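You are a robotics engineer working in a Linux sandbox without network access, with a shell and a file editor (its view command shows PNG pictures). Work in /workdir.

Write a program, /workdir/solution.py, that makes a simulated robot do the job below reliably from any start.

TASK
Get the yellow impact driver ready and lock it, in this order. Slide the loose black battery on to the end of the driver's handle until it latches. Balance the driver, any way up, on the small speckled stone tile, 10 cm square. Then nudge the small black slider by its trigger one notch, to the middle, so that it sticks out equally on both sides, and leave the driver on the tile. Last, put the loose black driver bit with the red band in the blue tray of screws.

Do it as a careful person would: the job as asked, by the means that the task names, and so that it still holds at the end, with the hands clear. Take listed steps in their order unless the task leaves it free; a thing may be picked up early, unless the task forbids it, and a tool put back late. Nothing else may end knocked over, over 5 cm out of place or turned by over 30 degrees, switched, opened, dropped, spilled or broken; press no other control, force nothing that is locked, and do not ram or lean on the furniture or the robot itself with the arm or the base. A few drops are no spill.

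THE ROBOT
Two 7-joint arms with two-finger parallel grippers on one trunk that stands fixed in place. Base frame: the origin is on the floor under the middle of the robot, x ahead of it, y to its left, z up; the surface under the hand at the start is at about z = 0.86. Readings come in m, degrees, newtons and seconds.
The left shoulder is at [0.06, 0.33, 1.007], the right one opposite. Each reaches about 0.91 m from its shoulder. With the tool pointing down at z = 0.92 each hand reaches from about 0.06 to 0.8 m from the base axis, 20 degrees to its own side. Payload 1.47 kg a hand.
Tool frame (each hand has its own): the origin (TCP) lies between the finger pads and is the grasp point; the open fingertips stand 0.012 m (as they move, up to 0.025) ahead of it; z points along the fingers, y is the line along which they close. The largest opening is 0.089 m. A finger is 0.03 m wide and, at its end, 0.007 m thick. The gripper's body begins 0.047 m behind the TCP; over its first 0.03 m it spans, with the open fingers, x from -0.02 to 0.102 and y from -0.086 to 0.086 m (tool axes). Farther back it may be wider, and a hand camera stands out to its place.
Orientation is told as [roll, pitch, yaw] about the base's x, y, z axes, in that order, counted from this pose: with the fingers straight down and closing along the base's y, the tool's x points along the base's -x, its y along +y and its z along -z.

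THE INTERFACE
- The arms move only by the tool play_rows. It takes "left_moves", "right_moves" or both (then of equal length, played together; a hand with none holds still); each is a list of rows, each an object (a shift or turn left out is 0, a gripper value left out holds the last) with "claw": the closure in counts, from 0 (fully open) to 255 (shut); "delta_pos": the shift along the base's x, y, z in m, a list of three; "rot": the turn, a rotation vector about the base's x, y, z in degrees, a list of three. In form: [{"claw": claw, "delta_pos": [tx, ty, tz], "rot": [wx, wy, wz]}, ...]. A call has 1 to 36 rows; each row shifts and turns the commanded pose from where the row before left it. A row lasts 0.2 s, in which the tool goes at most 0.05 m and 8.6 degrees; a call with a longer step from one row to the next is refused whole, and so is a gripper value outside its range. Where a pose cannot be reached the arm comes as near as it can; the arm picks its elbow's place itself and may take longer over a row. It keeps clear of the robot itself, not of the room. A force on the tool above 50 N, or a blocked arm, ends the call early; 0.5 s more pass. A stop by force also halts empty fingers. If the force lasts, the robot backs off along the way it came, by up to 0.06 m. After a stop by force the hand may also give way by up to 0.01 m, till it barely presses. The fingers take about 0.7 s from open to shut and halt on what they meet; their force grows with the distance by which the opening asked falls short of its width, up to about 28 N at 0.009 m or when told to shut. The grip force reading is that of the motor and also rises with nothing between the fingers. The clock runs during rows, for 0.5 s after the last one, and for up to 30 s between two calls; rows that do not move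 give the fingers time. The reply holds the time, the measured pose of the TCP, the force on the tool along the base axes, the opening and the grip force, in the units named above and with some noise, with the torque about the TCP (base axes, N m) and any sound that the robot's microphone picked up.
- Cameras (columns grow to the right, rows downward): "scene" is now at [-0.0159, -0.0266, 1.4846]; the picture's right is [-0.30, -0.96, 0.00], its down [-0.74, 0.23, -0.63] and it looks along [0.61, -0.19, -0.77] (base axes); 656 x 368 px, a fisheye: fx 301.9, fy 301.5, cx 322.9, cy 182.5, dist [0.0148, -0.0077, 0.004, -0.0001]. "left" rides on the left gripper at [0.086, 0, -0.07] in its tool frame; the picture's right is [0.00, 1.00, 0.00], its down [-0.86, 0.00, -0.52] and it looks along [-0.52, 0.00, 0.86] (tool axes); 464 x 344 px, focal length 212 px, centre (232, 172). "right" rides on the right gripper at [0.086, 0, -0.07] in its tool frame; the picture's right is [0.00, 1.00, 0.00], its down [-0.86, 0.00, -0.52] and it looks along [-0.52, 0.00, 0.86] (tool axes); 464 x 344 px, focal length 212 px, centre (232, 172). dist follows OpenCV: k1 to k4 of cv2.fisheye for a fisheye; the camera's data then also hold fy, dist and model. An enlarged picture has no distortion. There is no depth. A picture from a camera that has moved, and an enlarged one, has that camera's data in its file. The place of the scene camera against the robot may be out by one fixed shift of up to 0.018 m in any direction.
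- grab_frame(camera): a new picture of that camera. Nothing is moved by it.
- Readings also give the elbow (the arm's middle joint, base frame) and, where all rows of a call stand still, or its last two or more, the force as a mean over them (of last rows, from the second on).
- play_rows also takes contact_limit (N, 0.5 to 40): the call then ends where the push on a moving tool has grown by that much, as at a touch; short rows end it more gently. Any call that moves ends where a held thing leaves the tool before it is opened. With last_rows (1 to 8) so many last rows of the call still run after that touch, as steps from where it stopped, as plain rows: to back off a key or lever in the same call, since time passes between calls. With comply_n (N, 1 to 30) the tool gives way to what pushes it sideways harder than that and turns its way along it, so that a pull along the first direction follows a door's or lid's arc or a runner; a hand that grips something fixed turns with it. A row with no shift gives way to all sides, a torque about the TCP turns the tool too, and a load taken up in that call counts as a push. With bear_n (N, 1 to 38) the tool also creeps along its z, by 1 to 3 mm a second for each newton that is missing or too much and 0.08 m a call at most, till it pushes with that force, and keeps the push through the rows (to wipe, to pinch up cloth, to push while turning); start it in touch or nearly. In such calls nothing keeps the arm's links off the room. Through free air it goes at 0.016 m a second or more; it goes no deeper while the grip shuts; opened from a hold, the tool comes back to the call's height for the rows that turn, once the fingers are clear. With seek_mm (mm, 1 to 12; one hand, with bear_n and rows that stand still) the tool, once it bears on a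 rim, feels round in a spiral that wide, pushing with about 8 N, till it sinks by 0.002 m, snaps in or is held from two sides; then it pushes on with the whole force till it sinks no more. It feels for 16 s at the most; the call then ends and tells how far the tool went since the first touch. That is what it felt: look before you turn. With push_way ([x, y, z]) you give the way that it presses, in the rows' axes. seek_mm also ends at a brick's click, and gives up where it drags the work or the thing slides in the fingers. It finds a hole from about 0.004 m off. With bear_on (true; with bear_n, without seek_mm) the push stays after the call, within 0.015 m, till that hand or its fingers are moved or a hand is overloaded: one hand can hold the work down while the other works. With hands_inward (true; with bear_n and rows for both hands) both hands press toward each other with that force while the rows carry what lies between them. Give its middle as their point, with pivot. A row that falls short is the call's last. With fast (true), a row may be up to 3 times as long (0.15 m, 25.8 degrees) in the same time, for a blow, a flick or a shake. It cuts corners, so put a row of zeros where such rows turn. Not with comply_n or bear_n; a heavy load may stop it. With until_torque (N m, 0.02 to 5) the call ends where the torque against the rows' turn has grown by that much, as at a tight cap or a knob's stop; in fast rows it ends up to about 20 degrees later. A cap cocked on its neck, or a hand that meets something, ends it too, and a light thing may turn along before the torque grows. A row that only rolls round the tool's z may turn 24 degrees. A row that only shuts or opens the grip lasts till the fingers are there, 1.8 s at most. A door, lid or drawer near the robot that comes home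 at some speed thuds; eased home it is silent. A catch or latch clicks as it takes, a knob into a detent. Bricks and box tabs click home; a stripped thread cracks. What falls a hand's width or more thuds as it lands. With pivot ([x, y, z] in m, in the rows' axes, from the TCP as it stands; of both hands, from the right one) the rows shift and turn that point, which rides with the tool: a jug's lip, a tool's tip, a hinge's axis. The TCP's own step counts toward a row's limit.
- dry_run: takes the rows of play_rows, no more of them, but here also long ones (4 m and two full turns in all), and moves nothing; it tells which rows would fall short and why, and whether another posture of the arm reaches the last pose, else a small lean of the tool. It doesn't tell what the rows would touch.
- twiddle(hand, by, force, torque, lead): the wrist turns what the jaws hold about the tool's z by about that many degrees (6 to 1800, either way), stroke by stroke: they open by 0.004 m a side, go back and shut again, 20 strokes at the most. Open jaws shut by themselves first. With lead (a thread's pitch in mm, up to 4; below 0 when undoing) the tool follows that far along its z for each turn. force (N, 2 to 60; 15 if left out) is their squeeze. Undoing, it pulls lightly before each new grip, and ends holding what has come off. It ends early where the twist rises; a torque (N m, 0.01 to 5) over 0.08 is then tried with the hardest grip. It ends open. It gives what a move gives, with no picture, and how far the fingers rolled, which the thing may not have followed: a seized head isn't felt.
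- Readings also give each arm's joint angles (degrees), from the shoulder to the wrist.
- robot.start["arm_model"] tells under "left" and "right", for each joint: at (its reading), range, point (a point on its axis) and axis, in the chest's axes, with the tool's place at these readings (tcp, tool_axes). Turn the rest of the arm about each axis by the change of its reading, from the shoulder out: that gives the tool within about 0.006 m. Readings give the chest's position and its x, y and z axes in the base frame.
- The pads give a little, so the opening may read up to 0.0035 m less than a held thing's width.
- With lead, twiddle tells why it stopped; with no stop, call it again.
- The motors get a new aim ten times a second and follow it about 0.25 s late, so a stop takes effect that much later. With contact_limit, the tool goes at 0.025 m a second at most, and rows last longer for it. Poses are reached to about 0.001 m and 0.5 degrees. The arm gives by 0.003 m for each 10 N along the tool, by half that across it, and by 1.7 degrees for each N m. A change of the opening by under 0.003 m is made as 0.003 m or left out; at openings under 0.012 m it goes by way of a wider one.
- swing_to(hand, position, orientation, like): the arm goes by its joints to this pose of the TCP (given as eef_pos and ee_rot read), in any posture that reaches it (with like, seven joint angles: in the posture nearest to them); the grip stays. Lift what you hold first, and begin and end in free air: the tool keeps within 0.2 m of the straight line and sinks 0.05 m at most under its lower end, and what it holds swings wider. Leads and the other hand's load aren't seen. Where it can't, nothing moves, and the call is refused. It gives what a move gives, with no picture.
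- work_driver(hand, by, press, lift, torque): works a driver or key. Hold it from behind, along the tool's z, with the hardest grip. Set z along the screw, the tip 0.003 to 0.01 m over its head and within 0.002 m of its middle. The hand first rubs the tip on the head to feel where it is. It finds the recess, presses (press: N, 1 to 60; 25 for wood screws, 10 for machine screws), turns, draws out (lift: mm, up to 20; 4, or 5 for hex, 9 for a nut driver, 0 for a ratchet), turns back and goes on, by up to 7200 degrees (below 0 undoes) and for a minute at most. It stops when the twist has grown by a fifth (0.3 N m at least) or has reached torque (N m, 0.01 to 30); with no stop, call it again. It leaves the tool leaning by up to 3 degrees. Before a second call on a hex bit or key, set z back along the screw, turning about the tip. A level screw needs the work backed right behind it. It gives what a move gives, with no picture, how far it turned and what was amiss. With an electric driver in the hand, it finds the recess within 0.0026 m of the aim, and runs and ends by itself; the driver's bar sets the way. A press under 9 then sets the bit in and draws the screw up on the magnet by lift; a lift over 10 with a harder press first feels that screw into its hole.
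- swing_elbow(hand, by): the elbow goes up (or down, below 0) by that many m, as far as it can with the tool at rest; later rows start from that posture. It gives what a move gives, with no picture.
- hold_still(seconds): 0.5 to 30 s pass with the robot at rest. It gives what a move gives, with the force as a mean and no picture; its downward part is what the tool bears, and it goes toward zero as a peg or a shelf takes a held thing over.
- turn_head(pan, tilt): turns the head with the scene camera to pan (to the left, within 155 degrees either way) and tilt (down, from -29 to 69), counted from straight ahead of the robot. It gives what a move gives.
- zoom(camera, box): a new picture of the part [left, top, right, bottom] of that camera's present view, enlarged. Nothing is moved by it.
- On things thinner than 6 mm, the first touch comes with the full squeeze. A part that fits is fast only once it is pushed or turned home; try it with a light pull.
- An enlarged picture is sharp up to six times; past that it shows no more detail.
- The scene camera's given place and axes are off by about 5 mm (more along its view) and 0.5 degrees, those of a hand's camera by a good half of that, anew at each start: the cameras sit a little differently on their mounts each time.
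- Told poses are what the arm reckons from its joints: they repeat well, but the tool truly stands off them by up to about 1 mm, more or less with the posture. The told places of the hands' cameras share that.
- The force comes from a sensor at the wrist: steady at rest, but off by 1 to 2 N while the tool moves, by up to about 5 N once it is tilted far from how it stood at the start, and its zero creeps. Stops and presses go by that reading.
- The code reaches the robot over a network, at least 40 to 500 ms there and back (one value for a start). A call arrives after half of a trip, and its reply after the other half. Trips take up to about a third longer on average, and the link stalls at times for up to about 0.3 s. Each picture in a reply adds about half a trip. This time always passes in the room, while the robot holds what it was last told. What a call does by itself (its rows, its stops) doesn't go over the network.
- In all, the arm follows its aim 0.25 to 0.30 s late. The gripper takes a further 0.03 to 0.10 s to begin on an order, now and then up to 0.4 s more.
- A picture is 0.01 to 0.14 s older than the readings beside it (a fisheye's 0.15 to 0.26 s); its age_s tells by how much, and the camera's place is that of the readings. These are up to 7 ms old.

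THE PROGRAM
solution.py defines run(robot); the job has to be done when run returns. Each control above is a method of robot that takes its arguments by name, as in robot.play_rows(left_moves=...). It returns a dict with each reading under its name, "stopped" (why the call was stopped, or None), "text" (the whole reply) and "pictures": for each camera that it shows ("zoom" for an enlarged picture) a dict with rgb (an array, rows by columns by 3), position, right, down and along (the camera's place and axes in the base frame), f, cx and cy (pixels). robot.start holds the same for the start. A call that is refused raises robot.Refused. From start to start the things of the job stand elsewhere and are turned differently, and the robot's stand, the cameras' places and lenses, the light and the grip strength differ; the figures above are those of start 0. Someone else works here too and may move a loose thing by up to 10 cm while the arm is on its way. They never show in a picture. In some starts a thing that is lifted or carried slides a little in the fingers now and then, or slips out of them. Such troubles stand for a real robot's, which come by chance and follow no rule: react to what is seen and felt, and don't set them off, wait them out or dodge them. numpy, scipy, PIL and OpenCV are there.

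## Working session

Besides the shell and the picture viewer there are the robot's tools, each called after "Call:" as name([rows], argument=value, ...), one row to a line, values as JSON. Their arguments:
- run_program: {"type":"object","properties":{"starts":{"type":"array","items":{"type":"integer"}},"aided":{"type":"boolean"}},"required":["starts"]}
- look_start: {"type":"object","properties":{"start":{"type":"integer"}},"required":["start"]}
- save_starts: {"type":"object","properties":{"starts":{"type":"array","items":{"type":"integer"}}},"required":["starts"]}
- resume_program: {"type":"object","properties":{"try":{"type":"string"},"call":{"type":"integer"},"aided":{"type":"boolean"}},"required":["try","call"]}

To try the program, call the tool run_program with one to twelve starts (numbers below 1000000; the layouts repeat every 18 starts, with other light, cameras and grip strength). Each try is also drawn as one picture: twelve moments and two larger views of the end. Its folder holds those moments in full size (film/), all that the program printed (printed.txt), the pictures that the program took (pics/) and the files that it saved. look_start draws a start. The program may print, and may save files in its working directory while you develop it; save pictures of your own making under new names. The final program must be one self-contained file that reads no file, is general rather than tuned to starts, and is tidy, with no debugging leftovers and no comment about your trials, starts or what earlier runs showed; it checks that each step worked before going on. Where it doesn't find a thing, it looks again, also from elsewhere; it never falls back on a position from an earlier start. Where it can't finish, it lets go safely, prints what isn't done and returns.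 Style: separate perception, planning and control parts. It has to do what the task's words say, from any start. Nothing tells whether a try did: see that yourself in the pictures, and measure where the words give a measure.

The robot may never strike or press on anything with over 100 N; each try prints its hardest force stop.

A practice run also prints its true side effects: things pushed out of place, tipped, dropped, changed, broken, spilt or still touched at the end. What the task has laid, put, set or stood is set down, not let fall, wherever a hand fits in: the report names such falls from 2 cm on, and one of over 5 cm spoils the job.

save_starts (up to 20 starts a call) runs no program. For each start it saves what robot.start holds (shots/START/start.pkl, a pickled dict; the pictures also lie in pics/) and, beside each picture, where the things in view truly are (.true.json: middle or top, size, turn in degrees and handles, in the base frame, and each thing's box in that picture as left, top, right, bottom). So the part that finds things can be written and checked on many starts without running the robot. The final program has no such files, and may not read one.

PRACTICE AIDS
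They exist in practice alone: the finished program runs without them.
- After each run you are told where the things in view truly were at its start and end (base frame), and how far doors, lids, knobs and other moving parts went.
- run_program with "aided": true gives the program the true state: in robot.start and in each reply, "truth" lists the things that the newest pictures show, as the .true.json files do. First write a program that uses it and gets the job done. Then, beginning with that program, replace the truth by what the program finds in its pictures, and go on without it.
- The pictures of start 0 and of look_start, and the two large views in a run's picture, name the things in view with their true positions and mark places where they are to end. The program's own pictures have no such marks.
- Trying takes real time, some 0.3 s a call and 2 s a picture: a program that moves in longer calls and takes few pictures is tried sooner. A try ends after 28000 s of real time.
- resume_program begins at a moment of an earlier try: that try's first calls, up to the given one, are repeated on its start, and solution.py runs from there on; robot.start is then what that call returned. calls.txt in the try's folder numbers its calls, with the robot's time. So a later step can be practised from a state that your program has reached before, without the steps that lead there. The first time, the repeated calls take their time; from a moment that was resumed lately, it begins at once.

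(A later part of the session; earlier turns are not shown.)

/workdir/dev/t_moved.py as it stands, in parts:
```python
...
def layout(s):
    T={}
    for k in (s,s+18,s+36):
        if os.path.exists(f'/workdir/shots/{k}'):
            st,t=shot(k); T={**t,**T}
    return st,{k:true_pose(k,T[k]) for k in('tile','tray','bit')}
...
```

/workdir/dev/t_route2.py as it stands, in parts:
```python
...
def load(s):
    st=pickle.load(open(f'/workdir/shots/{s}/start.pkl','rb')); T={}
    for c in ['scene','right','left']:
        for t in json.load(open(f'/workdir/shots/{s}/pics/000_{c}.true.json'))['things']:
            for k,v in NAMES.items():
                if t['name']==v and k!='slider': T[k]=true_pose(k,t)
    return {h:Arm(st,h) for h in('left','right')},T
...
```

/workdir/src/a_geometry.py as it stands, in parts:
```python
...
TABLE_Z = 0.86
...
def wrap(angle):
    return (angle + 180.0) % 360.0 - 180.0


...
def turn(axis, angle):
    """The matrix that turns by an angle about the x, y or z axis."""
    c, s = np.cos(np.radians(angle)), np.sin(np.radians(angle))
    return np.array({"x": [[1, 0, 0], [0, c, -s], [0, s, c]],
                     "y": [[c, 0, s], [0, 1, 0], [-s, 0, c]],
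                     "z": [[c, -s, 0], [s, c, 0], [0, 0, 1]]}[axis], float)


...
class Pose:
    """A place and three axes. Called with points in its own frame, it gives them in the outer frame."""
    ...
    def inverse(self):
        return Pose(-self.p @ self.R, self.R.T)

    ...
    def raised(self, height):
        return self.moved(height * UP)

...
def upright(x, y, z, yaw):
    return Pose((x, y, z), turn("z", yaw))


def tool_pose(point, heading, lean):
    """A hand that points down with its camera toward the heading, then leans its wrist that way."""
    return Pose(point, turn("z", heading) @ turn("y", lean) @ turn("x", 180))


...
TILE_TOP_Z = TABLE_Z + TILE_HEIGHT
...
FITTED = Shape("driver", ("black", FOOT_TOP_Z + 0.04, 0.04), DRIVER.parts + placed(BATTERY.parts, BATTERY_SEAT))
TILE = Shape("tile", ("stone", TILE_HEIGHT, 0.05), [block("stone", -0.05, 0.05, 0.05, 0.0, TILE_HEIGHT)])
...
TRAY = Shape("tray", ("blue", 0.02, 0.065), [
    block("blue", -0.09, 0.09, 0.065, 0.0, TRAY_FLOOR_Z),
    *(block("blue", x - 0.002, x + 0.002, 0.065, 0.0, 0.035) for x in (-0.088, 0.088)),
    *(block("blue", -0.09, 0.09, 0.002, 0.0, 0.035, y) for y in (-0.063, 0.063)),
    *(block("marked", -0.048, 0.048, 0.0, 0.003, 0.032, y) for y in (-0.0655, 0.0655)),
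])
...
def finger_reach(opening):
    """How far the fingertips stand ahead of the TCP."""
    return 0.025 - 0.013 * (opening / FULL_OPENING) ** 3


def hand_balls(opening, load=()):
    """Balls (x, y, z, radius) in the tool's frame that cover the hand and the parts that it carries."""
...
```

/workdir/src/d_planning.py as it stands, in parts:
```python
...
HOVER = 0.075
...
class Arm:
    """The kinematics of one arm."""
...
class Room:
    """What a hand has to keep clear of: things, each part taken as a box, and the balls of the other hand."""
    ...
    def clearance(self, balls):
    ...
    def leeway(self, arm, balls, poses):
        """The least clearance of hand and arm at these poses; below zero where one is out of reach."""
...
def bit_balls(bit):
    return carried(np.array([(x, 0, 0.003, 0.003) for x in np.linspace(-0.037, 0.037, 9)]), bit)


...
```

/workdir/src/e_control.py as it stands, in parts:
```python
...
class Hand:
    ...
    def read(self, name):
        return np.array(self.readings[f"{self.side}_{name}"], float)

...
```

```bash
cd /workdir; cat src/e_control.py; cat src/z_dev.py; cat dev/exp_wall.py; cat dev/t_moved.py
```

```text
# ======================================================================================================================
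# Control
# ======================================================================================================================

MOST_ROWS = 36


def claw_for(opening):
    return int(np.clip(round(255 * (1 - opening / FULL_OPENING)), 0, 255))


class Hand:
    """Moves one arm and keeps its latest readings."""

    def __init__(self, robot, side, readings):
        self.robot, self.side, self.readings = robot, side, readings
        self.arm = Arm(robot.start, side)
        self.load = []
        self.way_back = []
        self.empty_force = np.zeros(3)
        self.heard_snap = False

    def note(self, reply):
        self.readings.update(reply)
        self.heard_snap |= "snap" in reply["text"] or "click" in reply["text"]
        return reply

    def read(self, name):
        return np.array(self.readings[f"{self.side}_{name}"], float)

    @property
    def pose(self):
        return hand_pose(self.readings, self.side)

    @property
    def opening(self):
        return float(self.read("width"))

    @property
    def holds(self):
        return self.read("grasp_force") > 5 and self.opening > 0.002

    def rest(self, seconds):
        self.note(self.robot.hold_still(seconds=seconds))

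    def force(self):
        """The force on the tool at rest, beyond what it read when it was last tared."""
        self.rest(0.5)
        return self.read("mean force") - self.empty_force

    def tare(self):
        self.empty_force = self.empty_force + self.force()

    def play(self, rows, touch=None):
        """Plays rows. With touch they end at that force, and the reply tells whether they did."""
        options = {} if touch is None else {"contact_limit": touch}
        for first in range(0, len(rows), MOST_ROWS):
            reply = self.note(self.robot.play_rows(**{f"{self.side}_moves": rows[first:first + MOST_ROWS]}, **options))
            if reply["stopped"]:
                if touch is None or "as much as was asked" not in reply["stopped"]:
                    raise Setback(f"the {self.side} hand was {reply['stopped']}")
                break
        return reply

    def rows_through(self, poses):
        return [{"delta_pos": (b.p - a.p).tolist(), "rot": rotation_vector(b.R @ a.R.T).tolist()}
                for a, b in zip([self.pose] + poses, poses)]

    def follow(self, path, goal, touch=None):
        gentle = bool(self.load)
        poses = path.poses(0.03, 8, ease=True) if gentle else path.poses(0.04, 8)
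        if self.play(self.rows_through(poses), touch)["stopped"]:
            raise Setback(f"the {self.side} hand met something on its way")
        if 0.003 < np.linalg.norm(self.pose.p - goal.p) < 0.02:
            self.play(self.rows_through([goal]), touch or 8)
        if np.linalg.norm(self.pose.p - goal.p) > 0.006:
            raise Setback(f"the {self.side} hand fell short")

    def move(self, goal, touch=None):
        """Goes straight to the goal."""
        path = Path(self.pose, goal)
        if path.lengths.sum() > 0.001 or np.hypot(path.swivel, np.linalg.norm(path.tilt)) > 0.7:
            self.follow(path, goal, touch)

    def try_travel(self, goal, room):
        """Goes to the goal if some way is in reach and clear of the room; with a load, no higher than it must."""
        balls = hand_balls(self.opening, self.load)
        for path in routes(self.arm, self.read("joint angles"), self.pose, goal, balls, room, bool(self.load)):
            rows = self.rows_through(path.poses(0.08, 25))
            if len(rows) <= MOST_ROWS:
                if "would fall short" not in self.robot.dry_run(**{f"{self.side}_moves": rows})["text"]:
                    self.follow(path, goal)
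                    return True
        return False

    def travel(self, goal, room):
        """Goes to the goal. An empty hand that finds no way rises over all things and sets out afresh from home."""
        if self.try_travel(goal, room):
            return
        if not self.load:
            toward_home = np.linspace(HOME[self.side].p, self.pose.p, 3)
            aloft = (Pose((x, y, z), self.pose.R) for z in (1.28, 1.22) for x, y, _ in toward_home)
            if any(self.try_travel(pose, room) for pose in aloft):
                self.swing_home()
                if self.try_travel(goal, room):
                    return
        raise Setback(f"the {self.side} hand has no free way")

    def swing_home(self):
        """Brings the arm, by its joints, into its usual posture, if the robot finds a way for that."""
        home, joints = HOME[self.side], HOME_POSTURE[self.side]
        if np.abs(self.read("joint angles") - joints).max() > 15:
            angles = Rotation.from_matrix(home.R @ TOOL_AT_ZERO).as_euler("xyz", degrees=True)
            with suppress(self.robot.Refused):
                self.note(self.robot.swing_to(hand=self.side, position=home.p.tolist(), orientation=angles.tolist(),
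                                              like=list(joints)))

    def shift(self, vector, step=0.01, touch=None):
        """Shifts the commanded pose, so that a press across the way is kept."""
        count = int(np.ceil(np.linalg.norm(vector) / step - 1e-6)) or 1
        return self.play([{"delta_pos": (np.asarray(vector) / count).tolist()}] * count, touch)

    def roll(self, angle):
        self.play([{"rot": (angle * self.pose.R[:, 2]).tolist()}])

    def lower_to_touch(self, depth, force=3.0):
        """Goes down slowly, by depth at most; tells whether it touched."""
        return bool(self.shift(-depth * UP, step=0.0015, touch=force)["stopped"])

    def set_opening(self, opening):
        self.play([{"claw": claw_for(opening)}])

    def grip(self, width, slack=0.005):
        """Shuts the fingers and checks that they hold something of that width."""
        before = self.opening
        self.set_opening(0)
        if abs(self.opening - width) > slack:
            self.set_opening(before)
            raise Setback(f"the {self.side} hand did not get its grip")

    def bear(self, push):
        """Moves up or down until the tool bears that upward force."""
        for _ in range(10):
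            excess = self.force()[2] - push
            if abs(excess) < 1.2:
                return
            self.shift(np.clip(0.00038 * excess, -0.004, 0.004) * UP, step=0.002)

    def unload(self):
        """Lets what lies under the held thing take its weight, without pressing on it."""
        self.bear(0)

    def release(self, opening=FULL_OPENING):
        """Opens a little first, so that the thing settles between the fingers."""
        self.load = []
        self.set_opening(min(opening, self.opening + 0.007))
        if opening > self.opening + 0.004:
            self.set_opening(opening)



# ---- DEV
import traceback,time,pickle
LOG=open('log.txt','w'); TRUTH={}; NP=[0]
NAMES={'driver':'yellow impact driver','battery':'yellow impact driver battery','tile':'black countertop sample','tray':'screw tray','bit':'driver bit','slider':'yellow impact driver direction slider'}
def log(*a): LOG.write(' '.join(str(x) for x in a).replace(', ',',')+'\n'); LOG.flush()
def true_pose(name):
    t=TRUTH[name]; c=np.array(t['centre']); P=upright(c[0],c[1],t['foot_top_z'][0],t['yaw'])
    return P*Pose((-0.0295,0,0)) if name=='driver' else P
_note=Hand.note
def note(self,r):
    _note(self,r); P=self.pose
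    ex=[l for l in r['text'].split('\n') if l.startswith('heard')]; fr=sys._getframe(1).f_code.co_name; fr='force' if fr=='rest' else fr
    if fr=='force' and not ex and not VERBOSE[0]: return r
    log('%6.1f %s %s p%s F%s M%s w%.4f'%(r['time_s'],self.side[0],fr[0],P.p.round(4).tolist(),(self.read('mean force') if fr=='force' else self.read('contact_force')).tolist(),self.read('moment').tolist(),self.opening),ex or '',(r['stopped'] or '')[:130].replace('the force on the tool changed by as much as was asked','TOUCH')[:(45 if 'as was asked' in (r['stopped'] or '') else 130)])
    return r
import sys
VERBOSE=[0]
Hand.note=note
def picture(self,camera,box=None):
    r=self.robot.grab_frame(camera=camera) if box is None else self.robot.zoom(camera=camera,box=[int(e) for e in box])
    for t in r.get('truth',[]):
        for k,v in NAMES.items():
            if t['name']==v: TRUTH[k]=t
    p=r['pictures'][camera if box is None else 'zoom']; NP[0]+=1
    who=sys._getframe(2).f_code.co_name
    pickle.dump(dict(p=p,camera=camera,gain=self.gains.get(camera),truth=dict(TRUTH),readings={k:v for k,v in self.readings.items() if k.startswith(('left_','right_'))}),open('p%03d_%s_%s.pkl'%(NP[0],who.strip('<>'),camera),'wb'))
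    return p
Eyes.picture=picture
def _show(x):
    if isinstance(x,Pose): return '%s/%.1f'%(x.p.round(4).tolist(),x.yaw)+(' tilt%s'%np.degrees(x.R[2,:2]).round(1).tolist() if x.R[2,2]<0.99999 else '')
    if isinstance(x,(float,np.floating)): return '%.4f'%x
    return str(getattr(x,'name',getattr(x,'side',x if isinstance(x,(int,str,bool,type(None))) else '')))
def _wrap(cls,name,after):
    f=getattr(cls,name)
    def g(self,*a,**k):
        if not after: log('==',name,*[_show(x) for x in a if not isinstance(x,Pose)])
        t=time.process_time(); r=f(self,*a,**k)
        if after: log('  see#%d'%NP[0],name,*[_show(x) for x in a if not isinstance(x,(Pose,float))],'->',_show(r),MATCH[-1:] if name!='slider_offset' else TRUTH.get('slider',{}).get('now',''))
        if name in('slide_battery','renew_grip'): print('  ',name,a,r)
        return r
    setattr(cls,name,g)
MATCH=[]; _match=View.match
def match(self,*a):
    m=_match(self,*a); MATCH.append(round(float(m),2)); return m
View.match=match
for _n in 'survey approach take lift set_down put_back let_go move_driver hold_handle fetch_battery renew_grip slide_battery balance_driver steady_driver nudge_slider stow_bit sweep_bit inspect_bit pick_bit lay_bit'.split(): _wrap(Job,_n,0)
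for _n in 'find look look_in_hand look_at_foot slider_offset slider_side'.split(): _wrap(Eyes,_n,1)
def _sb(self,msg):
    Exception.__init__(self,msg); log('!!',msg); log(' '.join(f.name for f in traceback.extract_stack()[-8:-1] if f.name!='g'))
Setback.__init__=_sb
MOST_SETBACKS=6
def run(robot):
    job=Job(robot); log('mount',{k:(v*1e3).round(1).tolist() for k,v in job.eyes.mount_errors.items()}); job.run()

def run(robot):
    J=Job(robot); J.survey('bit'); k=int(abs(robot.start['left_eef_pos'][0])*1e4)%3
    tray=J.at['tray']; sgn=-np.sign(tray.R[0,1])
    places=bit_places(lambda p:np.ones(len(p))); _,side,grip,place=bit_plan(J.arms,J.at['bit'],tray,places,Room(J.things('bit')))
    h=J.hands[side]; J.pick_bit(h,grip)
    h.travel((place*grip).at_height(h.pose.p[2]),J.room(h,'tray')); J.find_again(h,TRAY,J.things('bit','tray')); tray=J.at['tray']
    out=sgn*tray.R[:,1]; along=tray.R[:,0]*np.sign(tray.R[1,0])
    spot=Pose(tray.p+0.087*out+0.045*along,place.R)
    h.move((spot*grip).at_height(h.pose.p[2])); h.lower_to_touch(0.06); h.shift(0.001*UP); h.release(0.016); h.move(h.pose.raised(0.04))
    h.set_opening(0); h.move(h.pose.moved(0.018*out)); h.lower_to_touch(0.06); h.shift(0.0015*UP)
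    gap=(0.000,0.004,0.008)[k]; print('gap',gap)
    h.shift(-(0.018-0.0105+0.022-0.0033-gap)*out,step=0.003); h.shift(0.005*out); h.move(h.pose.raised(0.06))
    J.bit_tries=[]; J.survey()
    J.open_steps=lambda:[] if J.stowed else [(J.stow_bit,'bit')]
    J.run()
exec(open('/workdir/dev/data.py').read())
import re,os
def layout(s):
    T={}
    for k in (s,s+18,s+36):
        if os.path.exists(f'/workdir/shots/{k}'):
            st,t=shot(k); T={**t,**T}
    return st,{k:true_pose(k,T[k]) for k in('tile','tray','bit')}
def cases(s,n):
    st,T=layout(s); arms={q:Arm(st,q) for q in('left','right')}
    drv=stand_on_tile(arms,T['tile'],-1,T['tray'],T['bit']); room=Room([(FITTED,drv),(TILE,T['tile']),(TRAY,T['tray'])])
    rng=np.random.default_rng(s); out=[]
    while len(out)<n:
        a=rng.uniform(0,2*np.pi); b=T['bit'].moved(rng.uniform(0.04,0.1)*np.array([np.cos(a),np.sin(a),0]))*upright(0,0,0,rng.uniform(-15,15))
        if b.p[0]>0.24 and room.clearance(bit_balls(b))>0.003 and depth_in_tray(b,T['tray'])<-0.01: out.append(b)
    return arms,drv,T,room,out
if __name__=='__main__':
    hard=[]
    for s in range(int(sys.argv[1]),18,2):
        arms,drv,T,room,B=cases(s,24); places=bit_places(lambda p:np.ones(len(p))); t=time.time(); k=0
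        for b in B:
            if bit_plan(arms,b,T['tray'],places[:12],room) is None: k+=1; hard.append((s,*[(P.p,P.R) for P in(drv,T['tile'],T['tray'],b)]))
        print(s,round(drv.yaw),k,round(time.time()-t),flush=True)
    pickle.dump(hard,open(f'/workdir/dev/hard{sys.argv[1]}.pkl','wb'))
```

```bash
cd /workdir; cat src/c_perception.py
```

```text
# ======================================================================================================================
# Perception
# ======================================================================================================================

# Things are found by painting their shapes into a picture and counting the pixels that have the painted colour.
COLOUR_WEIGHTS = {"nothing": 0, "black": 0.7, "glossy": 0.7, "yellow": 1, "red": 2, "blue": 1, "marked": 1, "stone": 1,
                  "steel": 0.3}
COLOURS = list(COLOUR_WEIGHTS)
WEIGHTS = np.array(list(COLOUR_WEIGHTS.values()), np.float32)
TABLE_COLOUR = np.array([175.0, 140.0, 105.0])


def table_plane(z):
    """A grid of points, 2 mm apart, over the part of the table that is within reach."""
    return np.stack(np.meshgrid(np.arange(0.18, 0.76, 0.002), np.arange(-0.46, 0.46, 0.002), z), axis=-1)[:, :, 0]


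def ramp(value, none, full):
    return np.clip((value - none) / (full - none), 0, 1)


def colour_shares(rgb):
    """How surely each pixel of a white-balanced picture has each colour, from 0 to 1."""
    red, green, blue = np.moveaxis(np.log(rgb + 8), -1, 0)
    redness, yellowness, warmth, bright = red - green, green - blue, red - blue, rgb.max(-1)
    plain = ramp(np.abs(redness - yellowness), 0.3, 0.18)
    grey = plain * ramp(warmth, 0.42, 0.28) * ramp(warmth, -0.3, -0.15)
    deep_blue = ramp(warmth, 0.0, -0.2) * ramp(redness - yellowness, -0.03, 0.07)
    glared_yellow = ramp(yellowness - redness, 0.1, 0.2) * ramp(yellowness, 0.25, 0.33) * ramp(bright, 185, 215)
    dark_line = ramp(bright / (cv2.morphologyEx(bright, cv2.MORPH_CLOSE, np.ones((9, 9))) + 1), 0.75, 0.55)
    black = np.maximum.reduce([grey * ramp(bright, 150, 110), ramp(bright, 52, 32), plain * dark_line])
    sheen = plain * ramp(warmth, 0.25, 0.15) * ramp(warmth, -0.4, -0.27) * ramp(bright, 215, 185)
    shade = np.log(bright + 8)
    speckled = ramp(cv2.blur(np.abs(shade - cv2.blur(shade, (9, 9))), (7, 7)), 0.03, 0.07)
    return {"table": plain * ramp(warmth, 0.3, 0.4) * ramp(warmth, 0.85, 0.7) * ramp(bright, 35, 50),
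            "black": black,
            "glossy": np.maximum(black, sheen),
            "yellow": np.maximum(ramp(yellowness, 0.45, 0.65) * ramp(redness, 0.62, 0.48) * ramp(bright, 45, 75),
                                 glared_yellow),
            "red": ramp(redness - np.maximum(yellowness, -0.1), 0.16, 0.34) * ramp(bright, 30, 50),
            "blue": deep_blue,
            "marked": np.maximum(deep_blue, 0.4),
            "stone": grey * (0.65 + 0.35 * speckled),
            "steel": grey * ramp(bright, 55, 85)}


def far_to_near(parts, eye):
    """The parts in the order in which to paint them for an eye in their frame."""
    if len(parts) < 2:
        return parts
    low = np.array([piece.corners.min(0) for piece in parts])
    high = np.array([piece.corners.max(0) for piece in parts])
    cuts = [(high[ahead, axis].max() - low[~ahead, axis].min(), axis, ahead)
            for axis in range(3) for level in (low + high)[:, axis]
            for ahead in [(low + high)[:, axis] < level] if ahead.any()]
    _, axis, below = min(cuts, key=lambda cut: cut[0])
    sides = [[piece for piece, is_below in zip(parts, below) if is_below == side] for side in (True, False)]
    if eye[axis] < low[~below, axis].min():
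        sides.reverse()
    return far_to_near(sides[0], eye) + far_to_near(sides[1], eye)


class View:
    """A picture without distortion, the camera that took it, and the evidence that it gives for each colour."""

    def __init__(self, picture, gain=1.0):
        self.rgb = cv2.GaussianBlur((picture["rgb"] * gain).astype(np.float32), (0, 0), 0.7)
        self.camera = Pose(picture["position"], np.column_stack([picture[axis] for axis in ("right", "down", "along")]))
        self.focal = picture["f"]
        self.centre = np.array([picture["cx"], picture["cy"]]) - 0.5
        self.size = np.array(self.rgb.shape[1::-1])
        self.shares = colour_shares(self.rgb)
        self.evidence = WEIGHTS * np.dstack([2 * self.shares.get(colour, 0 * self.rgb[..., 0]) - 1
                                             for colour in COLOURS])
        self.open = np.ones(self.rgb.shape[:2], bool)
        self.masked_things = []

    def pixels(self, points):
        local = (np.asarray(points) - self.camera.p) @ self.camera.R
        return self.centre + self.focal * local[..., :2] / np.maximum(local[..., 2:], 0.01)

    def sample(self, layer, points):
        """A layer's values where a grid of points appears; zero outside the picture and where it is masked."""
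        where = self.pixels(points).astype(np.float32)
        return cv2.remap((layer * self.open).astype(np.float32), where, None, cv2.INTER_LINEAR)

    def in_order(self, parts, pose):
        return far_to_near(parts, pose.inverse()(self.camera.p))

    def paint(self, parts, pose, border=0):
        """The colours' numbers in the window that the parts cover, and that window."""
        corners = self.pixels(pose(np.vstack([piece.corners for piece in parts])))
        low = np.clip(corners.min(0) - 1 - border, 0, self.size - 1).astype(int)
        high = np.clip(corners.max(0) + 2 + border, low + 1, self.size).astype(int)
        labels, first = np.zeros((high - low)[::-1], np.uint8), 0
        for piece in parts:
            points = corners[first:first + len(piece.corners)] - low
            # OpenCV also fills the pixels that an outline merely crosses, so the outline is drawn in a little.
            points -= np.clip(points - points.mean(0), -0.4, 0.4)
            outline = cv2.convexHull(np.round(16 * points).astype(np.int32))
            cv2.fillConvexPoly(labels, outline, COLOURS.index(piece.colour), shift=4)
            first += len(piece.corners)
        return labels, np.s_[low[1]:high[1], low[0]:high[0]]

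    def mask(self, parts, pose, border=3):
        """Leaves out what these parts hide."""
        ahead = [piece for piece in parts if ((pose(piece.corners) - self.camera.p) @ self.camera.R[:, 2]).min() > 0.01]
        if ahead:
            labels, window = self.paint(ahead, pose, border)
            hidden = cv2.dilate(labels, np.ones((2 * border + 1,) * 2, np.uint8)) > 0
            self.open[window][hidden] = False
            self.evidence[window][hidden] = 0

    def mask_tall(self, shape, pose):
        if shape.name in ("driver", "battery"):
            self.mask(shape.parts, pose, border=1)
            self.masked_things.append((shape, pose))

    def score(self, parts, pose):
        labels, window = self.paint(parts, pose)
        return float(np.take_along_axis(self.evidence[window], labels[..., None], 2).sum())

    def match(self, shape, pose):
        """How well the shape fits, up to 1: inside by its colours, and around it by the lack of the chief one."""
        parts = self.in_order(shape.parts, pose)
        border = int(0.012 * self.focal / np.linalg.norm(pose.p - self.camera.p)) + 2
        labels, window = self.paint(parts, pose, border)
        weights = WEIGHTS[labels] * self.open[window]
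        if weights.sum() < 25:
            return -1.0
        inside = self.score(parts, pose) / weights.sum()
        around = (cv2.dilate(labels, np.ones((2 * border + 1,) * 2, np.uint8)) > 0) & (labels == 0) & self.open[window]
        chief = COLOURS[np.bincount(labels.ravel(), weights.ravel()).argmax()]
        fit = inside - (self.shares[chief][window][around].mean() if around.any() else 0)
        return fit - max(0.0, 1 - 2.5 * self.share_in_sight(parts, pose))

    def share_in_sight(self, parts, pose):
        points = np.vstack([np.vstack([piece.corners, piece.corners.mean(0)]) for piece in parts])
        return self.sample(self.open, pose(points)[None]).mean()


def white_balance(picture):
    """The gains that give the table its usual colour in this camera's pictures."""
    view = View(picture)
    table = table_plane(TABLE_Z)[80:-80:4, 35:210:4]
    rgb = np.dstack([view.sample(view.rgb[..., channel], table) for channel in range(3)])
    hue, saturation, value = cv2.cvtColor(rgb / 255, cv2.COLOR_RGB2HSV).reshape(-1, 3).T
    wooden = (hue > 8) & (hue < 45) & (saturation > 0.15) & (saturation < 0.65) & (value > 0.25)
    return TABLE_COLOUR / np.median(rgb.reshape(-1, 3)[wooden], axis=0) if wooden.sum() > 50 else np.ones(3)


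# The ways in which a pose may vary, as steps in its own frame: a shift and a rotation vector.
ALONG, ACROSS, HEIGHT = 0.008 * np.eye(6)[:3]
PITCH, YAW = np.array([0, 0, 0, 0, 3, 0]), np.array([0, 0, 0, 0, 0, 5])
ROLL_ABOUT_FOOT = np.array([0, FOOT_TOP_Z * np.radians(3), 0, 3, 0, 0])
ON_TABLE = (ALONG, ACROSS, YAW)
GOOD_MATCH, FAIR_MATCH = 0.5, 0.3
# Seen from the battery, a centred slider's end lies this far on the way from the handle's edge to the head's.
CENTRED_SHARE = 0.618


def total_score(views, parts, pose):
    """A function that rates poses near the given one."""
    ordered = [view.in_order(parts, pose) for view in views]
    return lambda trial: sum(view.score(order, trial) for view, order in zip(views, ordered))


def polish(views, parts, pose, freedom=ON_TABLE, rounds=(1.0, 0.4)):
    """The pose near the given one that fits the views best."""
    def varied(amounts):
        step = amounts @ np.array(freedom)
        return pose * Pose(step[:3], Rotation.from_rotvec(step[3:], degrees=True).as_matrix())

    score, amounts = total_score(views, parts, pose), np.zeros(len(freedom))
    for size in rounds:
        simplex = amounts + size * (np.vstack([0 * amounts, np.eye(len(freedom))]) - 0.25)
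        amounts = minimize(lambda trial: -score(varied(trial)), amounts, method="Nelder-Mead",
                           options={"initial_simplex": simplex, "xatol": 0.08 * size, "fatol": np.inf}).x
    return varied(amounts)


def sightings(view, shape, z, count=6):
    """Points at the height z over which the view shows a patch like the shape's sign."""
    colour, height, radius = shape.sign
    plane = table_plane(z + height)
    plan = view.sample(view.shares[colour], plane)
    patch = cv2.GaussianBlur(plan, (0, 0), radius / 0.004) - 0.5 * cv2.GaussianBlur(plan, (0, 0), radius / 0.0013)
    points = []
    while len(points) < count and patch.max() > 0.15:
        peak = plane[np.unravel_index(patch.argmax(), patch.shape)]
        patch[np.linalg.norm(plane - peak, axis=2) < max(1.5 * radius, 0.015)] = 0
        points.append(peak - height * UP)
    return points


def search(view, shape, z):
    """The poses that the shape may have anywhere on the table, each after how well it matches."""
    def score(pose):
        return view.score(view.in_order(shape.parts, pose), pose)

    found = []
    for point in sightings(view, shape, z):
        rough = max((upright(*point, yaw) for yaw in range(0, 360, 15)), key=score)
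        starts = [rough * upright(0, 0, 0, yaw) for yaw in (0, 90, 180, 270)]
        pose = max((polish([view], shape.parts, start, rounds=(1.0,)) for start in starts), key=score)
        found.append((view.match(shape, pose), pose))
    return found


def refine(views, shape, guess, freedom=ON_TABLE):
    """The shape's best pose within a few centimetres of the guess, after how well it matches."""
    starts = [guess.moved((x, y, 0)) for x, y in product((0, -0.012, 0.012), repeat=2)]
    starts += [Pose(point, guess.R) for view in views for point in sightings(view, shape, guess.p[2])
               if np.linalg.norm(point - guess.p) < 0.04]
    pose = polish(views, shape.parts, max(starts, key=total_score(views, shape.parts, guess)), freedom)
    return max(view.match(shape, pose) for view in views), pose


def hand_parts(opening):
    corners = np.vstack([0.62 * np.array(list(product((-1, 1), repeat=3))), np.eye(3), -np.eye(3)])
    return [Part("black", ball[:3] + (ball[3] + 0.003) * corners) for ball in hand_balls(opening)]


def mount_error(view, hand, opening):
    """How far a hand's camera stands from its told place, along the tool's axes, judged by the open fingers."""
    bright = view.rgb.max(-1)

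    def contrast(error):
        total = 0
        for side in (-1, 1):
            corners = view.pixels(hand((FINGER_OUTLINE + (0, opening / 2, 0)) * (1, side, 1) - error))
            along = np.diff(corners, axis=0)
            outward = 1.5 * side * along[:, ::-1] * (-1, 1) / np.linalg.norm(along, axis=1, keepdims=True)
            edge = np.linspace(corners[:-1], corners[1:], 14)[1:-1]
            outside, inside = (cv2.remap(bright, np.float32(points), None, cv2.INTER_LINEAR)
                               for points in (edge + outward, edge - outward))
            total += (outside - inside).sum()
        return total

    rough = max(np.array(list(product(np.arange(-0.009, 0.0091, 0.0015), repeat=3))), key=contrast)
    simplex = rough + 0.001 * np.vstack([np.zeros(3), np.eye(3)])
    return minimize(lambda error: -contrast(error), rough, method="Nelder-Mead",
                    options={"initial_simplex": simplex, "xatol": 0.00005, "fatol": np.inf}).x


def yellow_edge(view, driver, x, z, start, end):
    """The y at which the picture turns yellow, on a line across the driver; not a number if it does not."""
    across = np.linspace(start, end, 250)
    points = driver([[(x + dx, y, z) for y in across] for dx in (-0.001, 0, 0.001)])
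    # Ratios of the channels tell yellow from the table's wood in glare and in shade.
    yellow = view.sample(np.log(view.rgb + 40) @ (-0.4, 1.4, -1), points).mean(0)
    plainest = yellow[:yellow.argmax() + 1].argmin()
    if yellow.max() - yellow[plainest] < 0.1:
        return np.nan
    return across[plainest + np.argmax(yellow[plainest:] > (yellow[plainest] + yellow.max()) / 2)]


def slider_end(view, driver, side):
    return yellow_edge(view, driver, 0.002, 0.061, side * 0.0185, side * 0.031)


def slider_excess(view, driver, side):
    """How much further that end sticks out than when centred, judged between the edges of handle and head."""
    handle = yellow_edge(view, driver, 0.0, 0.085, side * 0.012, side * 0.021)
    head = yellow_edge(view, driver, -0.03, 0.035, side * 0.034, side * 0.027)
    return 0.015 * ((slider_end(view, driver, side) - handle) / (head - handle) - CENTRED_SHARE)


class Eyes:
    """Takes the pictures and tells where the things are."""

    def __init__(self, robot, readings):
        self.robot, self.readings = robot, readings
        self.gains, self.overview, self.mounts, self.mount_errors = {}, {}, {}, {}
        for side in ("left", "right"):
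            hand, view = hand_pose(robot.start, side), View(robot.start["pictures"][side])
            self.mounts[side] = hand.inverse() * view.camera
            self.mount_errors[side] = mount_error(view, hand, robot.start[f"{side}_width"])

    def picture(self, camera, box=None):
        if box is None:
            return self.robot.grab_frame(camera=camera)["pictures"][camera]
        return self.robot.zoom(camera=camera, box=[int(edge) for edge in box])["pictures"]["zoom"]

    def view(self, camera, box=None, others=(), hands=("left", "right")):
        """A new view, without what the hands and the tall ones of the other things hide."""
        picture = self.picture(camera, box)
        if camera not in self.gains:
            self.gains[camera] = white_balance(picture)
        view = View(picture, self.gains[camera])
        if camera in self.mount_errors:
            view.camera = view.camera.moved(hand_pose(self.readings, camera).R @ self.mount_errors[camera])
        for side in hands:
            view.mask(hand_parts(self.readings[f"{side}_width"]), hand_pose(self.readings, side), border=1)
        for shape, pose in others:
            view.mask_tall(shape, pose)
        return view

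    def box_around(self, camera, point, radius):
        """The part of a camera's picture that shows a ball about the point."""
        lens = self.robot.start["pictures"][camera]
        if camera == "scene":
            place = self.overview[camera].camera
        else:
            place = hand_pose(self.readings, camera) * self.mounts[camera]
        x, y, z = place.inverse()(point)
        off_axis = np.hypot(x, y) + 1e-9
        spread = np.arctan2(off_axis, z) if camera == "scene" else off_axis / z
        middle = (lens["cx"], lens["cy"]) + lens["f"] * spread * np.array([x, y]) / off_axis
        size = np.array(lens["rgb"].shape[1::-1])
        half = np.minimum(lens["f"] * radius / z * size / size[1], size / 2)
        middle = np.clip(middle, half, size - half)
        return np.r_[middle - half, middle + half]

    def look_around(self, pan=0, others=()):
        """Takes the views in which things are then searched for."""
        self.robot.turn_head(pan=pan, tilt=54)
        height, width = self.robot.start["pictures"]["scene"]["rgb"].shape[:2]
        square = ((width - height) / 2, 0, (width + height) / 2, height)
        self.overview = {camera: self.view(camera, box, others)
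                         for camera, box in (("scene", square), ("left", None), ("right", None))}

    def find(self, shape, z=TABLE_Z, last=None, near=None):
        """The shape's pose, or None. A doubtful match gets a closer look; the hand cameras tell the place best."""
        # The blur at its edges costs a thin thing much of its match.
        needed = FAIR_MATCH + 0.05 if shape is BIT else GOOD_MATCH
        for camera, view in self.overview.items():
            candidates = search(view, shape, z) + ([refine([view], shape, last.at_height(z))] if last else [])
            candidates = [(match, pose) for match, pose in candidates if near is None or apart(pose, near) < 0.045]
            for match, pose in sorted(candidates, key=lambda item: -item[0])[:3]:
                if 0.1 < match < GOOD_MATCH:
                    box = self.box_around(camera, pose((0, 0, shape.sign[1] / 2)), 0.13)
                    match, pose = refine([self.view(camera, box, view.masked_things)], shape, pose)
                if match >= needed:
                    match, better = refine([self.overview["left"], self.overview["right"]], shape, pose)
                    found = better if match > needed - 0.2 and apart(better, pose) < 0.035 else pose
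                    for other_camera, other in self.overview.items():
                        other.mask_tall(shape, pose if other_camera == camera else found)
                    return found
        return None

    def look(self, camera, shape, guess, others=(), freedom=ON_TABLE):
        """The shape's pose near the guess, or None."""
        match, pose = refine([self.view(camera, others=others, hands=(camera,))], shape, guess, freedom)
        # With its battery on top, the driver is seen against dark ground, which costs it much of its match.
        return pose if match > (FAIR_MATCH / 2 if shape is FITTED else FAIR_MATCH) else None

    def look_in_hand(self, camera, shape, guess):
        """The pose of a thing that may have slid or swung between the fingers, or None."""
        view = self.view(camera)
        pose = polish([view], shape.parts, guess, (ALONG, HEIGHT, PITCH))
        return pose if view.match(shape, pose) > 0.1 else None

    def look_at_foot(self, driver):
        """The driver's pose, or None. The battery in the left hand shows how far the camera is off to the side."""
        view = self.view("left", hands=("left",))
        held = hand_pose(self.readings, "left") * BATTERY_GRIP.inverse()
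        battery = polish([view], BATTERY.parts, held, (ALONG, ACROSS, HEIGHT), rounds=(0.5, 0.2))
        view.camera = view.camera.moved((held.p - battery.p) @ held.R[:, 1] * held.R[:, 1])
        view.mask(BATTERY.parts, battery, border=5)
        pose = polish([view], DRIVER.parts, driver, (ALONG, ACROSS, YAW, ROLL_ABOUT_FOOT))
        return pose if view.match(DRIVER, pose) > FAIR_MATCH else None

    def slider_view(self, driver):
        """A close view of the slider from the hand on the battery, and the driver's pose in it."""
        view = self.view("left", self.box_around("left", driver(SLIDER_MIDDLE), 0.045))
        return view, polish([view], DRIVER.parts, driver, (ALONG, ACROSS, HEIGHT, YAW), rounds=(0.5, 0.2))

    def slider_side(self, driver):
        """The side on which the slider sticks out more: 1 for the driver's left, -1 for its right."""
        view, driver = self.slider_view(driver)
        return max((-1, 1), key=lambda side: np.nan_to_num(abs(slider_end(view, driver, side)), nan=1.0))

    def slider_offset(self, driver, sides=(-1, 1)):
        """How far the slider stands to the driver's left of the middle, by the shorter of those ends, or None."""
        view, driver = self.slider_view(driver)
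        ends = [(slider_excess(view, driver, side), side) for side in sides]
        excess, side = min((end for end in ends if np.isfinite(end[0])), default=(None, 0))
        return None if excess is None else side * excess

    def bare_table(self):
        """A test for points on the table: whether nothing lies there."""
        view = self.overview["right"]
        bare = cv2.erode(cv2.medianBlur(view.shares["table"], 3), np.ones((7, 7))) > 0.15
        return lambda points: view.sample(bare, points[None] + 0.01 * UP)[0]

    def free_floor(self, tray):
        """A test for points on the tray's floor, in its frame: whether no screw lies there."""
        view = self.overview["scene"]
        seen = refine([view], TRAY, tray)[1]
        return lambda points: view.sample(view.shares["blue"], seen(points)[None])[0]
```

```bash
cd /workdir; cat dev/data.py | head -40; cat > dev/t_hard.py <<'EOF'
exec(open('/workdir/dev/t_moved.py').read().split("if __name__")[0])
H=pickle.load(open('/workdir/dev/hard0.pkl','rb'))+pickle.load(open('/workdir/dev/hard1.pkl','rb'))
H=[(s,*[Pose(*x) for x in r]) for s,*r in H]
st,T=layout(13)
H.append((13,upright(0.283,0.086,TILE_TOP_Z,-15),upright(0.291,0.086,TABLE_Z,90),T['tray'],upright(0.365,0.120,TABLE_Z,117)))
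def grips(leans,rolls,alongs):
    out=[]
    for lean,roll,along,heading in product(leans,rolls,alongs,(0,180)):
        corner = Pose((-np.sign(lean) * 0.008, 0, -finger_reach(0)))
        grip = Pose((along, 0, 0), turn("x", roll)) * tool_pose((0, 0, 0), heading, lean) * corner
        out.append(((lean,roll,along,heading),grip.raised(0.007 * abs(np.sin(np.radians(lean))))))
    return out
if __name__=='__main__':
  for s,drv,tile,tray,b in H:
    st,_=layout(s); arms={q:Arm(st,q) for q in('left','right')}
    room=Room([(FITTED,drv),(TILE,tile),(TRAY,tray)])
    print(s,'bit',b.p[:2].round(3),round(b.yaw),'in tile',tile.inverse()(b.p)[:2].round(3),round(wrap(b.yaw-tile.yaw)),'in drv',drv.inverse()(b.p)[:2].round(3),round(wrap(b.yaw-drv.yaw)),'clear',[round(Room([t]).clearance(bit_balls(b)),3) for t in [(FITTED,drv),(TILE,tile),(TRAY,tray)]])
    for op,args in ((0.024,((0,15,-15,30,-30),(0,9,-9),(0,.024,-.024))),(0.016,((0,15,-15,30,-30),(0,9,-9),(0,.024,-.024))),(0.016,((0,15,-15,30,-30,-45),(0,9,-9,18,-18),(0,.032,-.032)))):
        res=[]
        for key,g in grips(*args):
            for side in arms:
                l=room.leeway(arms[side],hand_balls(op),[(b*g).raised(h) for h in (HOVER,.04,0)])
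                if l>0: res.append((round(l,4),side,key))
        print('    ',op,len(res),sorted(res)[::-1][:3])
EOF
python dev/t_hard.py
```

```text
import pickle,glob,json,time,sys
exec(''.join(open('/workdir/src/'+f).read() for f in ['a_geometry.py','c_perception.py','d_planning.py']))
from PIL import Image
NAMES={'driver':'yellow impact driver','battery':'yellow impact driver battery','tile':'black countertop sample','tray':'screw tray','bit':'driver bit','slider':'yellow impact driver direction slider'}
SH={'driver':DRIVER,'battery':BATTERY,'tile':TILE,'tray':TRAY,'bit':BIT}
def true_pose(name,t):
    c=np.array(t['centre']); z=t['foot_top_z'][0]
    if name=='bit': z=c[2]-0.0035
    if name=='driver': z=c[2]-0.088
    if name=='battery': z=c[2]-0.023
    P=upright(c[0],c[1],z,t['yaw'])
    if name=='driver': P=P*Pose((-0.0295,0,0))
    return P
def dumps(pat,runs='*'):
    for f in sorted(glob.glob(f'/workdir/runs/{runs}/d*_{pat}.pkl')): yield f.split('runs/')[1][:-4],pickle.load(open(f,'rb'))
def shot(s):
    st=pickle.load(open(f'/workdir/shots/{s}/start.pkl','rb')); T={}
    for c in ['scene','right','left']:
        for t in json.load(open(f'/workdir/shots/{s}/pics/000_{c}.true.json'))['things']:
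            for k,v in NAMES.items():
                if t['name']==v: T[k]=t
    return st,T
def sheet(ims,cols,path='/workdir/dev/t.png',scale=1):
    h=max(i.shape[0] for i in ims); w=max(i.shape[1] for i in ims); rows=-(-len(ims)//cols)
    W=np.zeros((rows*h,cols*w,3),np.uint8)
    for k,i in enumerate(ims):
        i=np.clip(i,0,255).astype(np.uint8); i=np.dstack([i]*3) if i.ndim==2 else i
        W[k//cols*h:k//cols*h+i.shape[0],k%cols*w:k%cols*w+i.shape[1]]=i
    if scale!=1: W=cv2.resize(W,None,fx=scale,fy=scale,interpolation=cv2.INTER_AREA)
    Image.fromarray(W).save(path)
def outline(rgb,lab,col=(0,255,0)):
    e=(lab!=np.roll(lab,1,0))|(lab!=np.roll(lab,1,1)); o=np.clip(rgb,0,255).astype(np.uint8).copy(); o[e]=col; return o
def full(v,parts,P):
    lab,w=v.paint(v.in_order(parts,P),P); L=np.zeros(v.rgb.shape[:2],np.uint8); L[w]=lab; return L
SYM={'tile':90,'tray':180,'bit':180}
def err(name,P,T):
    d=T.inverse()(P.p)*1000; s=SYM.get(name,360); return np.r_[d[:2],(P.yaw-T.yaw+s/2)%s-s/2]
_G={}
def gain(n,c):
    r=n.split('/')[0]
0 bit [0.341 0.152] 28 in tile [ 0.061 -0.007] -83 in drv [-0.035  0.044] 58 clear [np.float64(0.014), np.float64(0.003), np.float64(0.195)]
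     0.024 0 []
     0.016 0 []
     0.016 0 []
0 bit [0.338 0.16 ] 10 in tile [ 0.069 -0.007] -101 in drv [-0.041  0.049] 40 clear [np.float64(0.014), np.float64(0.009), np.float64(0.193)]
     0.024 0 []
     0.016 0 []
     0.016 0 []
0 bit [0.337 0.166] 18 in tile [ 0.075 -0.009] -93 in drv [-0.045  0.054] 48 clear [np.float64(0.014), np.float64(0.02), np.float64(0.199)]
     0.024 5 [(np.float64(0.0016), 'left', (15, -9, 0.024, 0)), (np.float64(0.0016), 'left', (-15, -9, 0.024, 180)), (np.float64(0.0013), 'left', (30, -9, 0.024, 0))]
     0.016 8 [(np.float64(0.0055), 'left', (15, -9, 0.024, 0)), (np.float64(0.0055), 'left', (-15, -9, 0.024, 180)), (np.float64(0.0053), 'left', (30, -9, 0.024, 0))]
     0.016 22 [(np.float64(0.0064), 'left', (15, -18, 0.032, 0)), (np.float64(0.0064), 'left', (-15, -18, 0.032, 180)), (np.float64(0.0063), 'left', (0, -18, 0.032, 180))]
2 bit [0.28  0.229] -23 in tile [-0.087 -0.008] 73 in drv [-0.014  0.085] -8 clear [np.float64(0.049), np.float64(0.023), np.float64(0.167)]
     0.024 2 [(np.float64(0.0024), 'left', (0, -9, -0.024, 0)), (np.float64(0.0008), 'left', (15, -9, -0.024, 0))]
     0.016 3 [(np.float64(0.0044), 'left', (0, -9, -0.024, 0)), (np.float64(0.0028), 'left', (15, -9, -0.024, 0)), (np.float64(0.0009), 'left', (0, -9, 0, 0))]
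     0.016 28 [(np.float64(0.0268), 'right', (-45, -9, -0.032, 0)), (np.float64(0.0234), 'right', (-45, 0, -0.032, 0)), (np.float64(0.0195), 'left', (0, -18, -0.032, 0))]
8 bit [0.455 0.01 ] 22 in tile [ 0.056 -0.091] 6 in drv [ 0.112 -0.023] 52 clear [np.float64(0.04), np.float64(0.038), np.float64(0.062)]
     0.024 0 []
     0.016 0 []
     0.016 18 [(np.float64(0.0168), 'left', (-45, 18, -0.032, 0)), (np.float64(0.0156), 'right', (-45, 9, -0.032, 0)), (np.float64(0.0129), 'right', (30, 18, -0.032, 180))]
10 bit [0.392 0.24 ] -124 in tile [ 0.091 -0.005] 65 in drv [-0.083 -0.005] -109 clear [np.float64(0.015), np.float64(0.022), np.float64(0.16)]
     0.024 3 [(np.float64(0.0006), 'right', (-30, 9, 0.024, 180)), (np.float64(0.0006), 'left', (30, 9, 0.024, 0)), (np.float64(0.0006), 'left', (-30, 9, 0.024, 180))]
     0.016 12 [(np.float64(0.0043), 'right', (-30, 9, 0.024, 180)), (np.float64(0.0043), 'left', (30, 9, 0.024, 0)), (np.float64(0.0043), 'left', (-30, 9, 0.024, 180))]
     0.016 33 [(np.float64(0.0115), 'right', (-45, 18, 0.032, 180)), (np.float64(0.0115), 'left', (-45, 18, 0.032, 180)), (np.float64(0.0094), 'right', (30, 18, 0.032, 0))]
14 bit [0.355 0.203] -134 in tile [0.002 0.073] 157 in drv [-0.065 -0.01 ] -104 clear [np.float64(0.014), np.float64(0.006), np.float64(0.15)]
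     0.024 0 []
     0.016 0 []
     0.016 0 []
3 bit [0.52  0.105] 25 in tile [0.211 0.011] 21 in drv [0.177 0.127] 55 clear [np.float64(0.106), np.float64(0.124), np.float64(0.004)]
     0.024 6 [(np.float64(0.0029), 'left', (15, -9, 0.024, 180)), (np.float64(0.0029), 'left', (-15, -9, 0.024, 0)), (np.float64(0.0004), 'left', (30, -9, 0.024, 0))]
     0.016 16 [(np.float64(0.0065), 'left', (15, -9, 0.024, 180)), (np.float64(0.0065), 'left', (-15, -9, 0.024, 0)), (np.float64(0.0039), 'left', (30, -9, 0.024, 0))]
     0.016 31 [(np.float64(0.0122), 'left', (-45, -18, 0.032, 180)), (np.float64(0.0111), 'left', (15, -18, 0.032, 180)), (np.float64(0.0111), 'left', (-15, -18, 0.032, 0))]
7 bit [0.321 0.216] 120 in tile [-0.    -0.078] -168 in drv [-0.044 -0.058] 150 clear [np.float64(0.019), np.float64(0.018), np.float64(0.169)]
     0.024 3 [(np.float64(0.0006), 'right', (30, -9, -0.024, 180)), (np.float64(0.0006), 'right', (-30, -9, -0.024, 0)), (np.float64(0.0006), 'left', (30, -9, -0.024, 180))]
     0.016 3 [(np.float64(0.0044), 'right', (30, -9, -0.024, 180)), (np.float64(0.0044), 'right', (-30, -9, -0.024, 0)), (np.float64(0.0044), 'left', (30, -9, -0.024, 180))]
     0.016 24 [(np.float64(0.0051), 'right', (30, -18, 0, 180)), (np.float64(0.0051), 'right', (-30, -18, 0, 0)), (np.float64(0.0051), 'left', (30, -18, 0, 180))]
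13 bit [0.365 0.12 ] 117 in tile [ 0.034 -0.074] 27 in drv [0.07  0.054] 132 clear [np.float64(0.03), np.float64(0.011), np.float64(0.12)]
     0.024 2 [(np.float64(0.0004), 'left', (30, 9, 0, 0)), (np.float64(0.0004), 'left', (-30, 9, 0, 180))]
     0.016 2 [(np.float64(0.0039), 'left', (30, 9, 0, 0)), (np.float64(0.0039), 'left', (-30, 9, 0, 180))]
     0.016 13 [(np.float64(0.006), 'left', (30, 18, 0, 0)), (np.float64(0.006), 'left', (-30, 18, 0, 180)), (np.float64(0.0039), 'left', (30, 9, 0, 0))]
```

```bash
cd /workdir; ls runs | tail -14; d=$(ls -d runs/035*85* 2>/dev/null | head -1); echo $d; grep -n "sweep_bit\|inspect_bit\|stow_bit\|!!" $d/log.txt | head -12; awk '/sweep_bit/{c++} c==1' $d/log.txt | head -40 | cut -c1-200
```

```text
034_start82
034_start83
035_start55
035_start57
035_start58
035_start59
035_start61
035_start73
035_start84
035_start85
035_start86
035_start87
035_start88
035_start89
runs/035_start85
145:== stow_bit
160:!! the left hand did not get its grip
161:run run stow_bit pick_bit grip
170:== stow_bit
171:== inspect_bit
179:== sweep_bit
201:== stow_bit
202:== inspect_bit
212:== sweep_bit
234:== stow_bit
235:== inspect_bit
246:== sweep_bit
== sweep_bit
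 369.5 l p p[0.3602,0.1268,0.9329] F[-0.7,-1.1,-1.7] M[0.05,-0.15,0.05] w0.0239  
== approach left bit
 371.1 l p p[0.3603,0.1261,0.9646] F[-0.7,-1.2,-1.3] M[0.09,-0.13,0.06] w0.0239  
  see#34 look left bit   -> [0.3632,0.1207,0.86]/117.1 [0.88]
 373.1 l p p[0.3607,0.1257,0.9332] F[-0.7,-1.5,-1.6] M[0.09,-0.15,0.05] w0.0239  
  see#35 look left bit   -> [0.3623,0.1218,0.86]/116.2 [0.83]
 374.9 l p p[0.3596,0.1269,0.933] F[-0.5,-1.1,-1.5] M[0.07,-0.13,0.04] w0.0239  
 376.5 l p p[0.3596,0.127,0.9329] F[-0.7,-1.0,-1.9] M[0.04,-0.15,0.06] w0.0000  
 377.7 l p p[0.3723,0.1325,0.9329] F[-0.7,-1.2,-1.2] M[0.1,-0.14,0.04] w0.0000  
 380.0 l p p[0.3729,0.1333,0.8991] F[-0.7,-1.3,-1.7] M[0.08,-0.17,0.06] w0.0000  
 383.6 l p p[0.3494,0.1223,0.8995] F[-0.7,-0.8,-1.7] M[0.02,-0.14,0.04] w0.0000  
 385.5 l p p[0.3498,0.1223,0.8957] F[-0.5,-0.8,-1.4] M[0.05,-0.14,0.05] w0.0000  stopped in row 5 (left hand): TOUCH; the comm
 386.7 l p p[0.3493,0.1221,0.8971] F[0.3,-1.2,-1.4] M[0.04,-0.18,0.05] w0.0000  
 389.7 l p p[0.3763,0.1362,0.8968] F[-0.5,-1.1,-1.6] M[0.07,-0.13,0.04] w0.0000  
 391.1 l p p[0.3767,0.1365,0.9717] F[-0.7,-1.1,-1.4] M[0.08,-0.14,0.06] w0.0000  
== survey
 393.9 r p p[0.3301,-0.2491,1.2199] F[0.2,-1.0,0.9] M[0.14,0.05,-0.01] w0.0124  
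 398.1 l p p[0.3302,0.2101,1.221] F[0.4,-0.9,-0.6] M[0.13,0.05,0.0] w0.0000  
  see#38 find driver -> [0.2826,0.0853,0.88]/-14.2 [0.72]
  see#38 find tray -> [0.5736,0.0472,0.86]/90.1 [0.64]
  see#38 find bit -> [0.3634,0.1187,0.86]/117.9 [-0.1]
== stow_bit
== inspect_bit
 406.7 r p p[0.2695,-0.4803,1.2199] F[0.1,-0.8,0.8] M[0.14,0.03,0.0] w0.0124  
 408.2 l p p[0.3298,0.21,1.2211] F[0.5,-0.7,0.5] M[0.1,0.08,-0.01] w0.0239  
== approach left bit
 412.8 l p p[0.3619,0.123,0.9648] F[-0.5,-0.9,-1.3] M[0.06,-0.11,0.04] w0.0239  
 414.0 l p p[0.3603,0.1231,0.9641] F[-0.2,-1.3,-1.3] M[0.1,-0.07,0.04] w0.0239  
  see#39 look left bit   -> [0.3631,0.1224,0.86]/117.0 [0.87]
 415.9 l p p[0.3611,0.1282,0.9334] F[-0.5,-0.7,-1.5] M[0.02,-0.14,0.04] w0.0239  
  see#40 look left bit   -> [0.3626,0.1214,0.86]/117.1 [0.89]
 417.7 l p p[0.3595,0.1255,0.9326] F[-0.5,-1.1,-1.7] M[0.05,-0.13,0.05] w0.0239  
```

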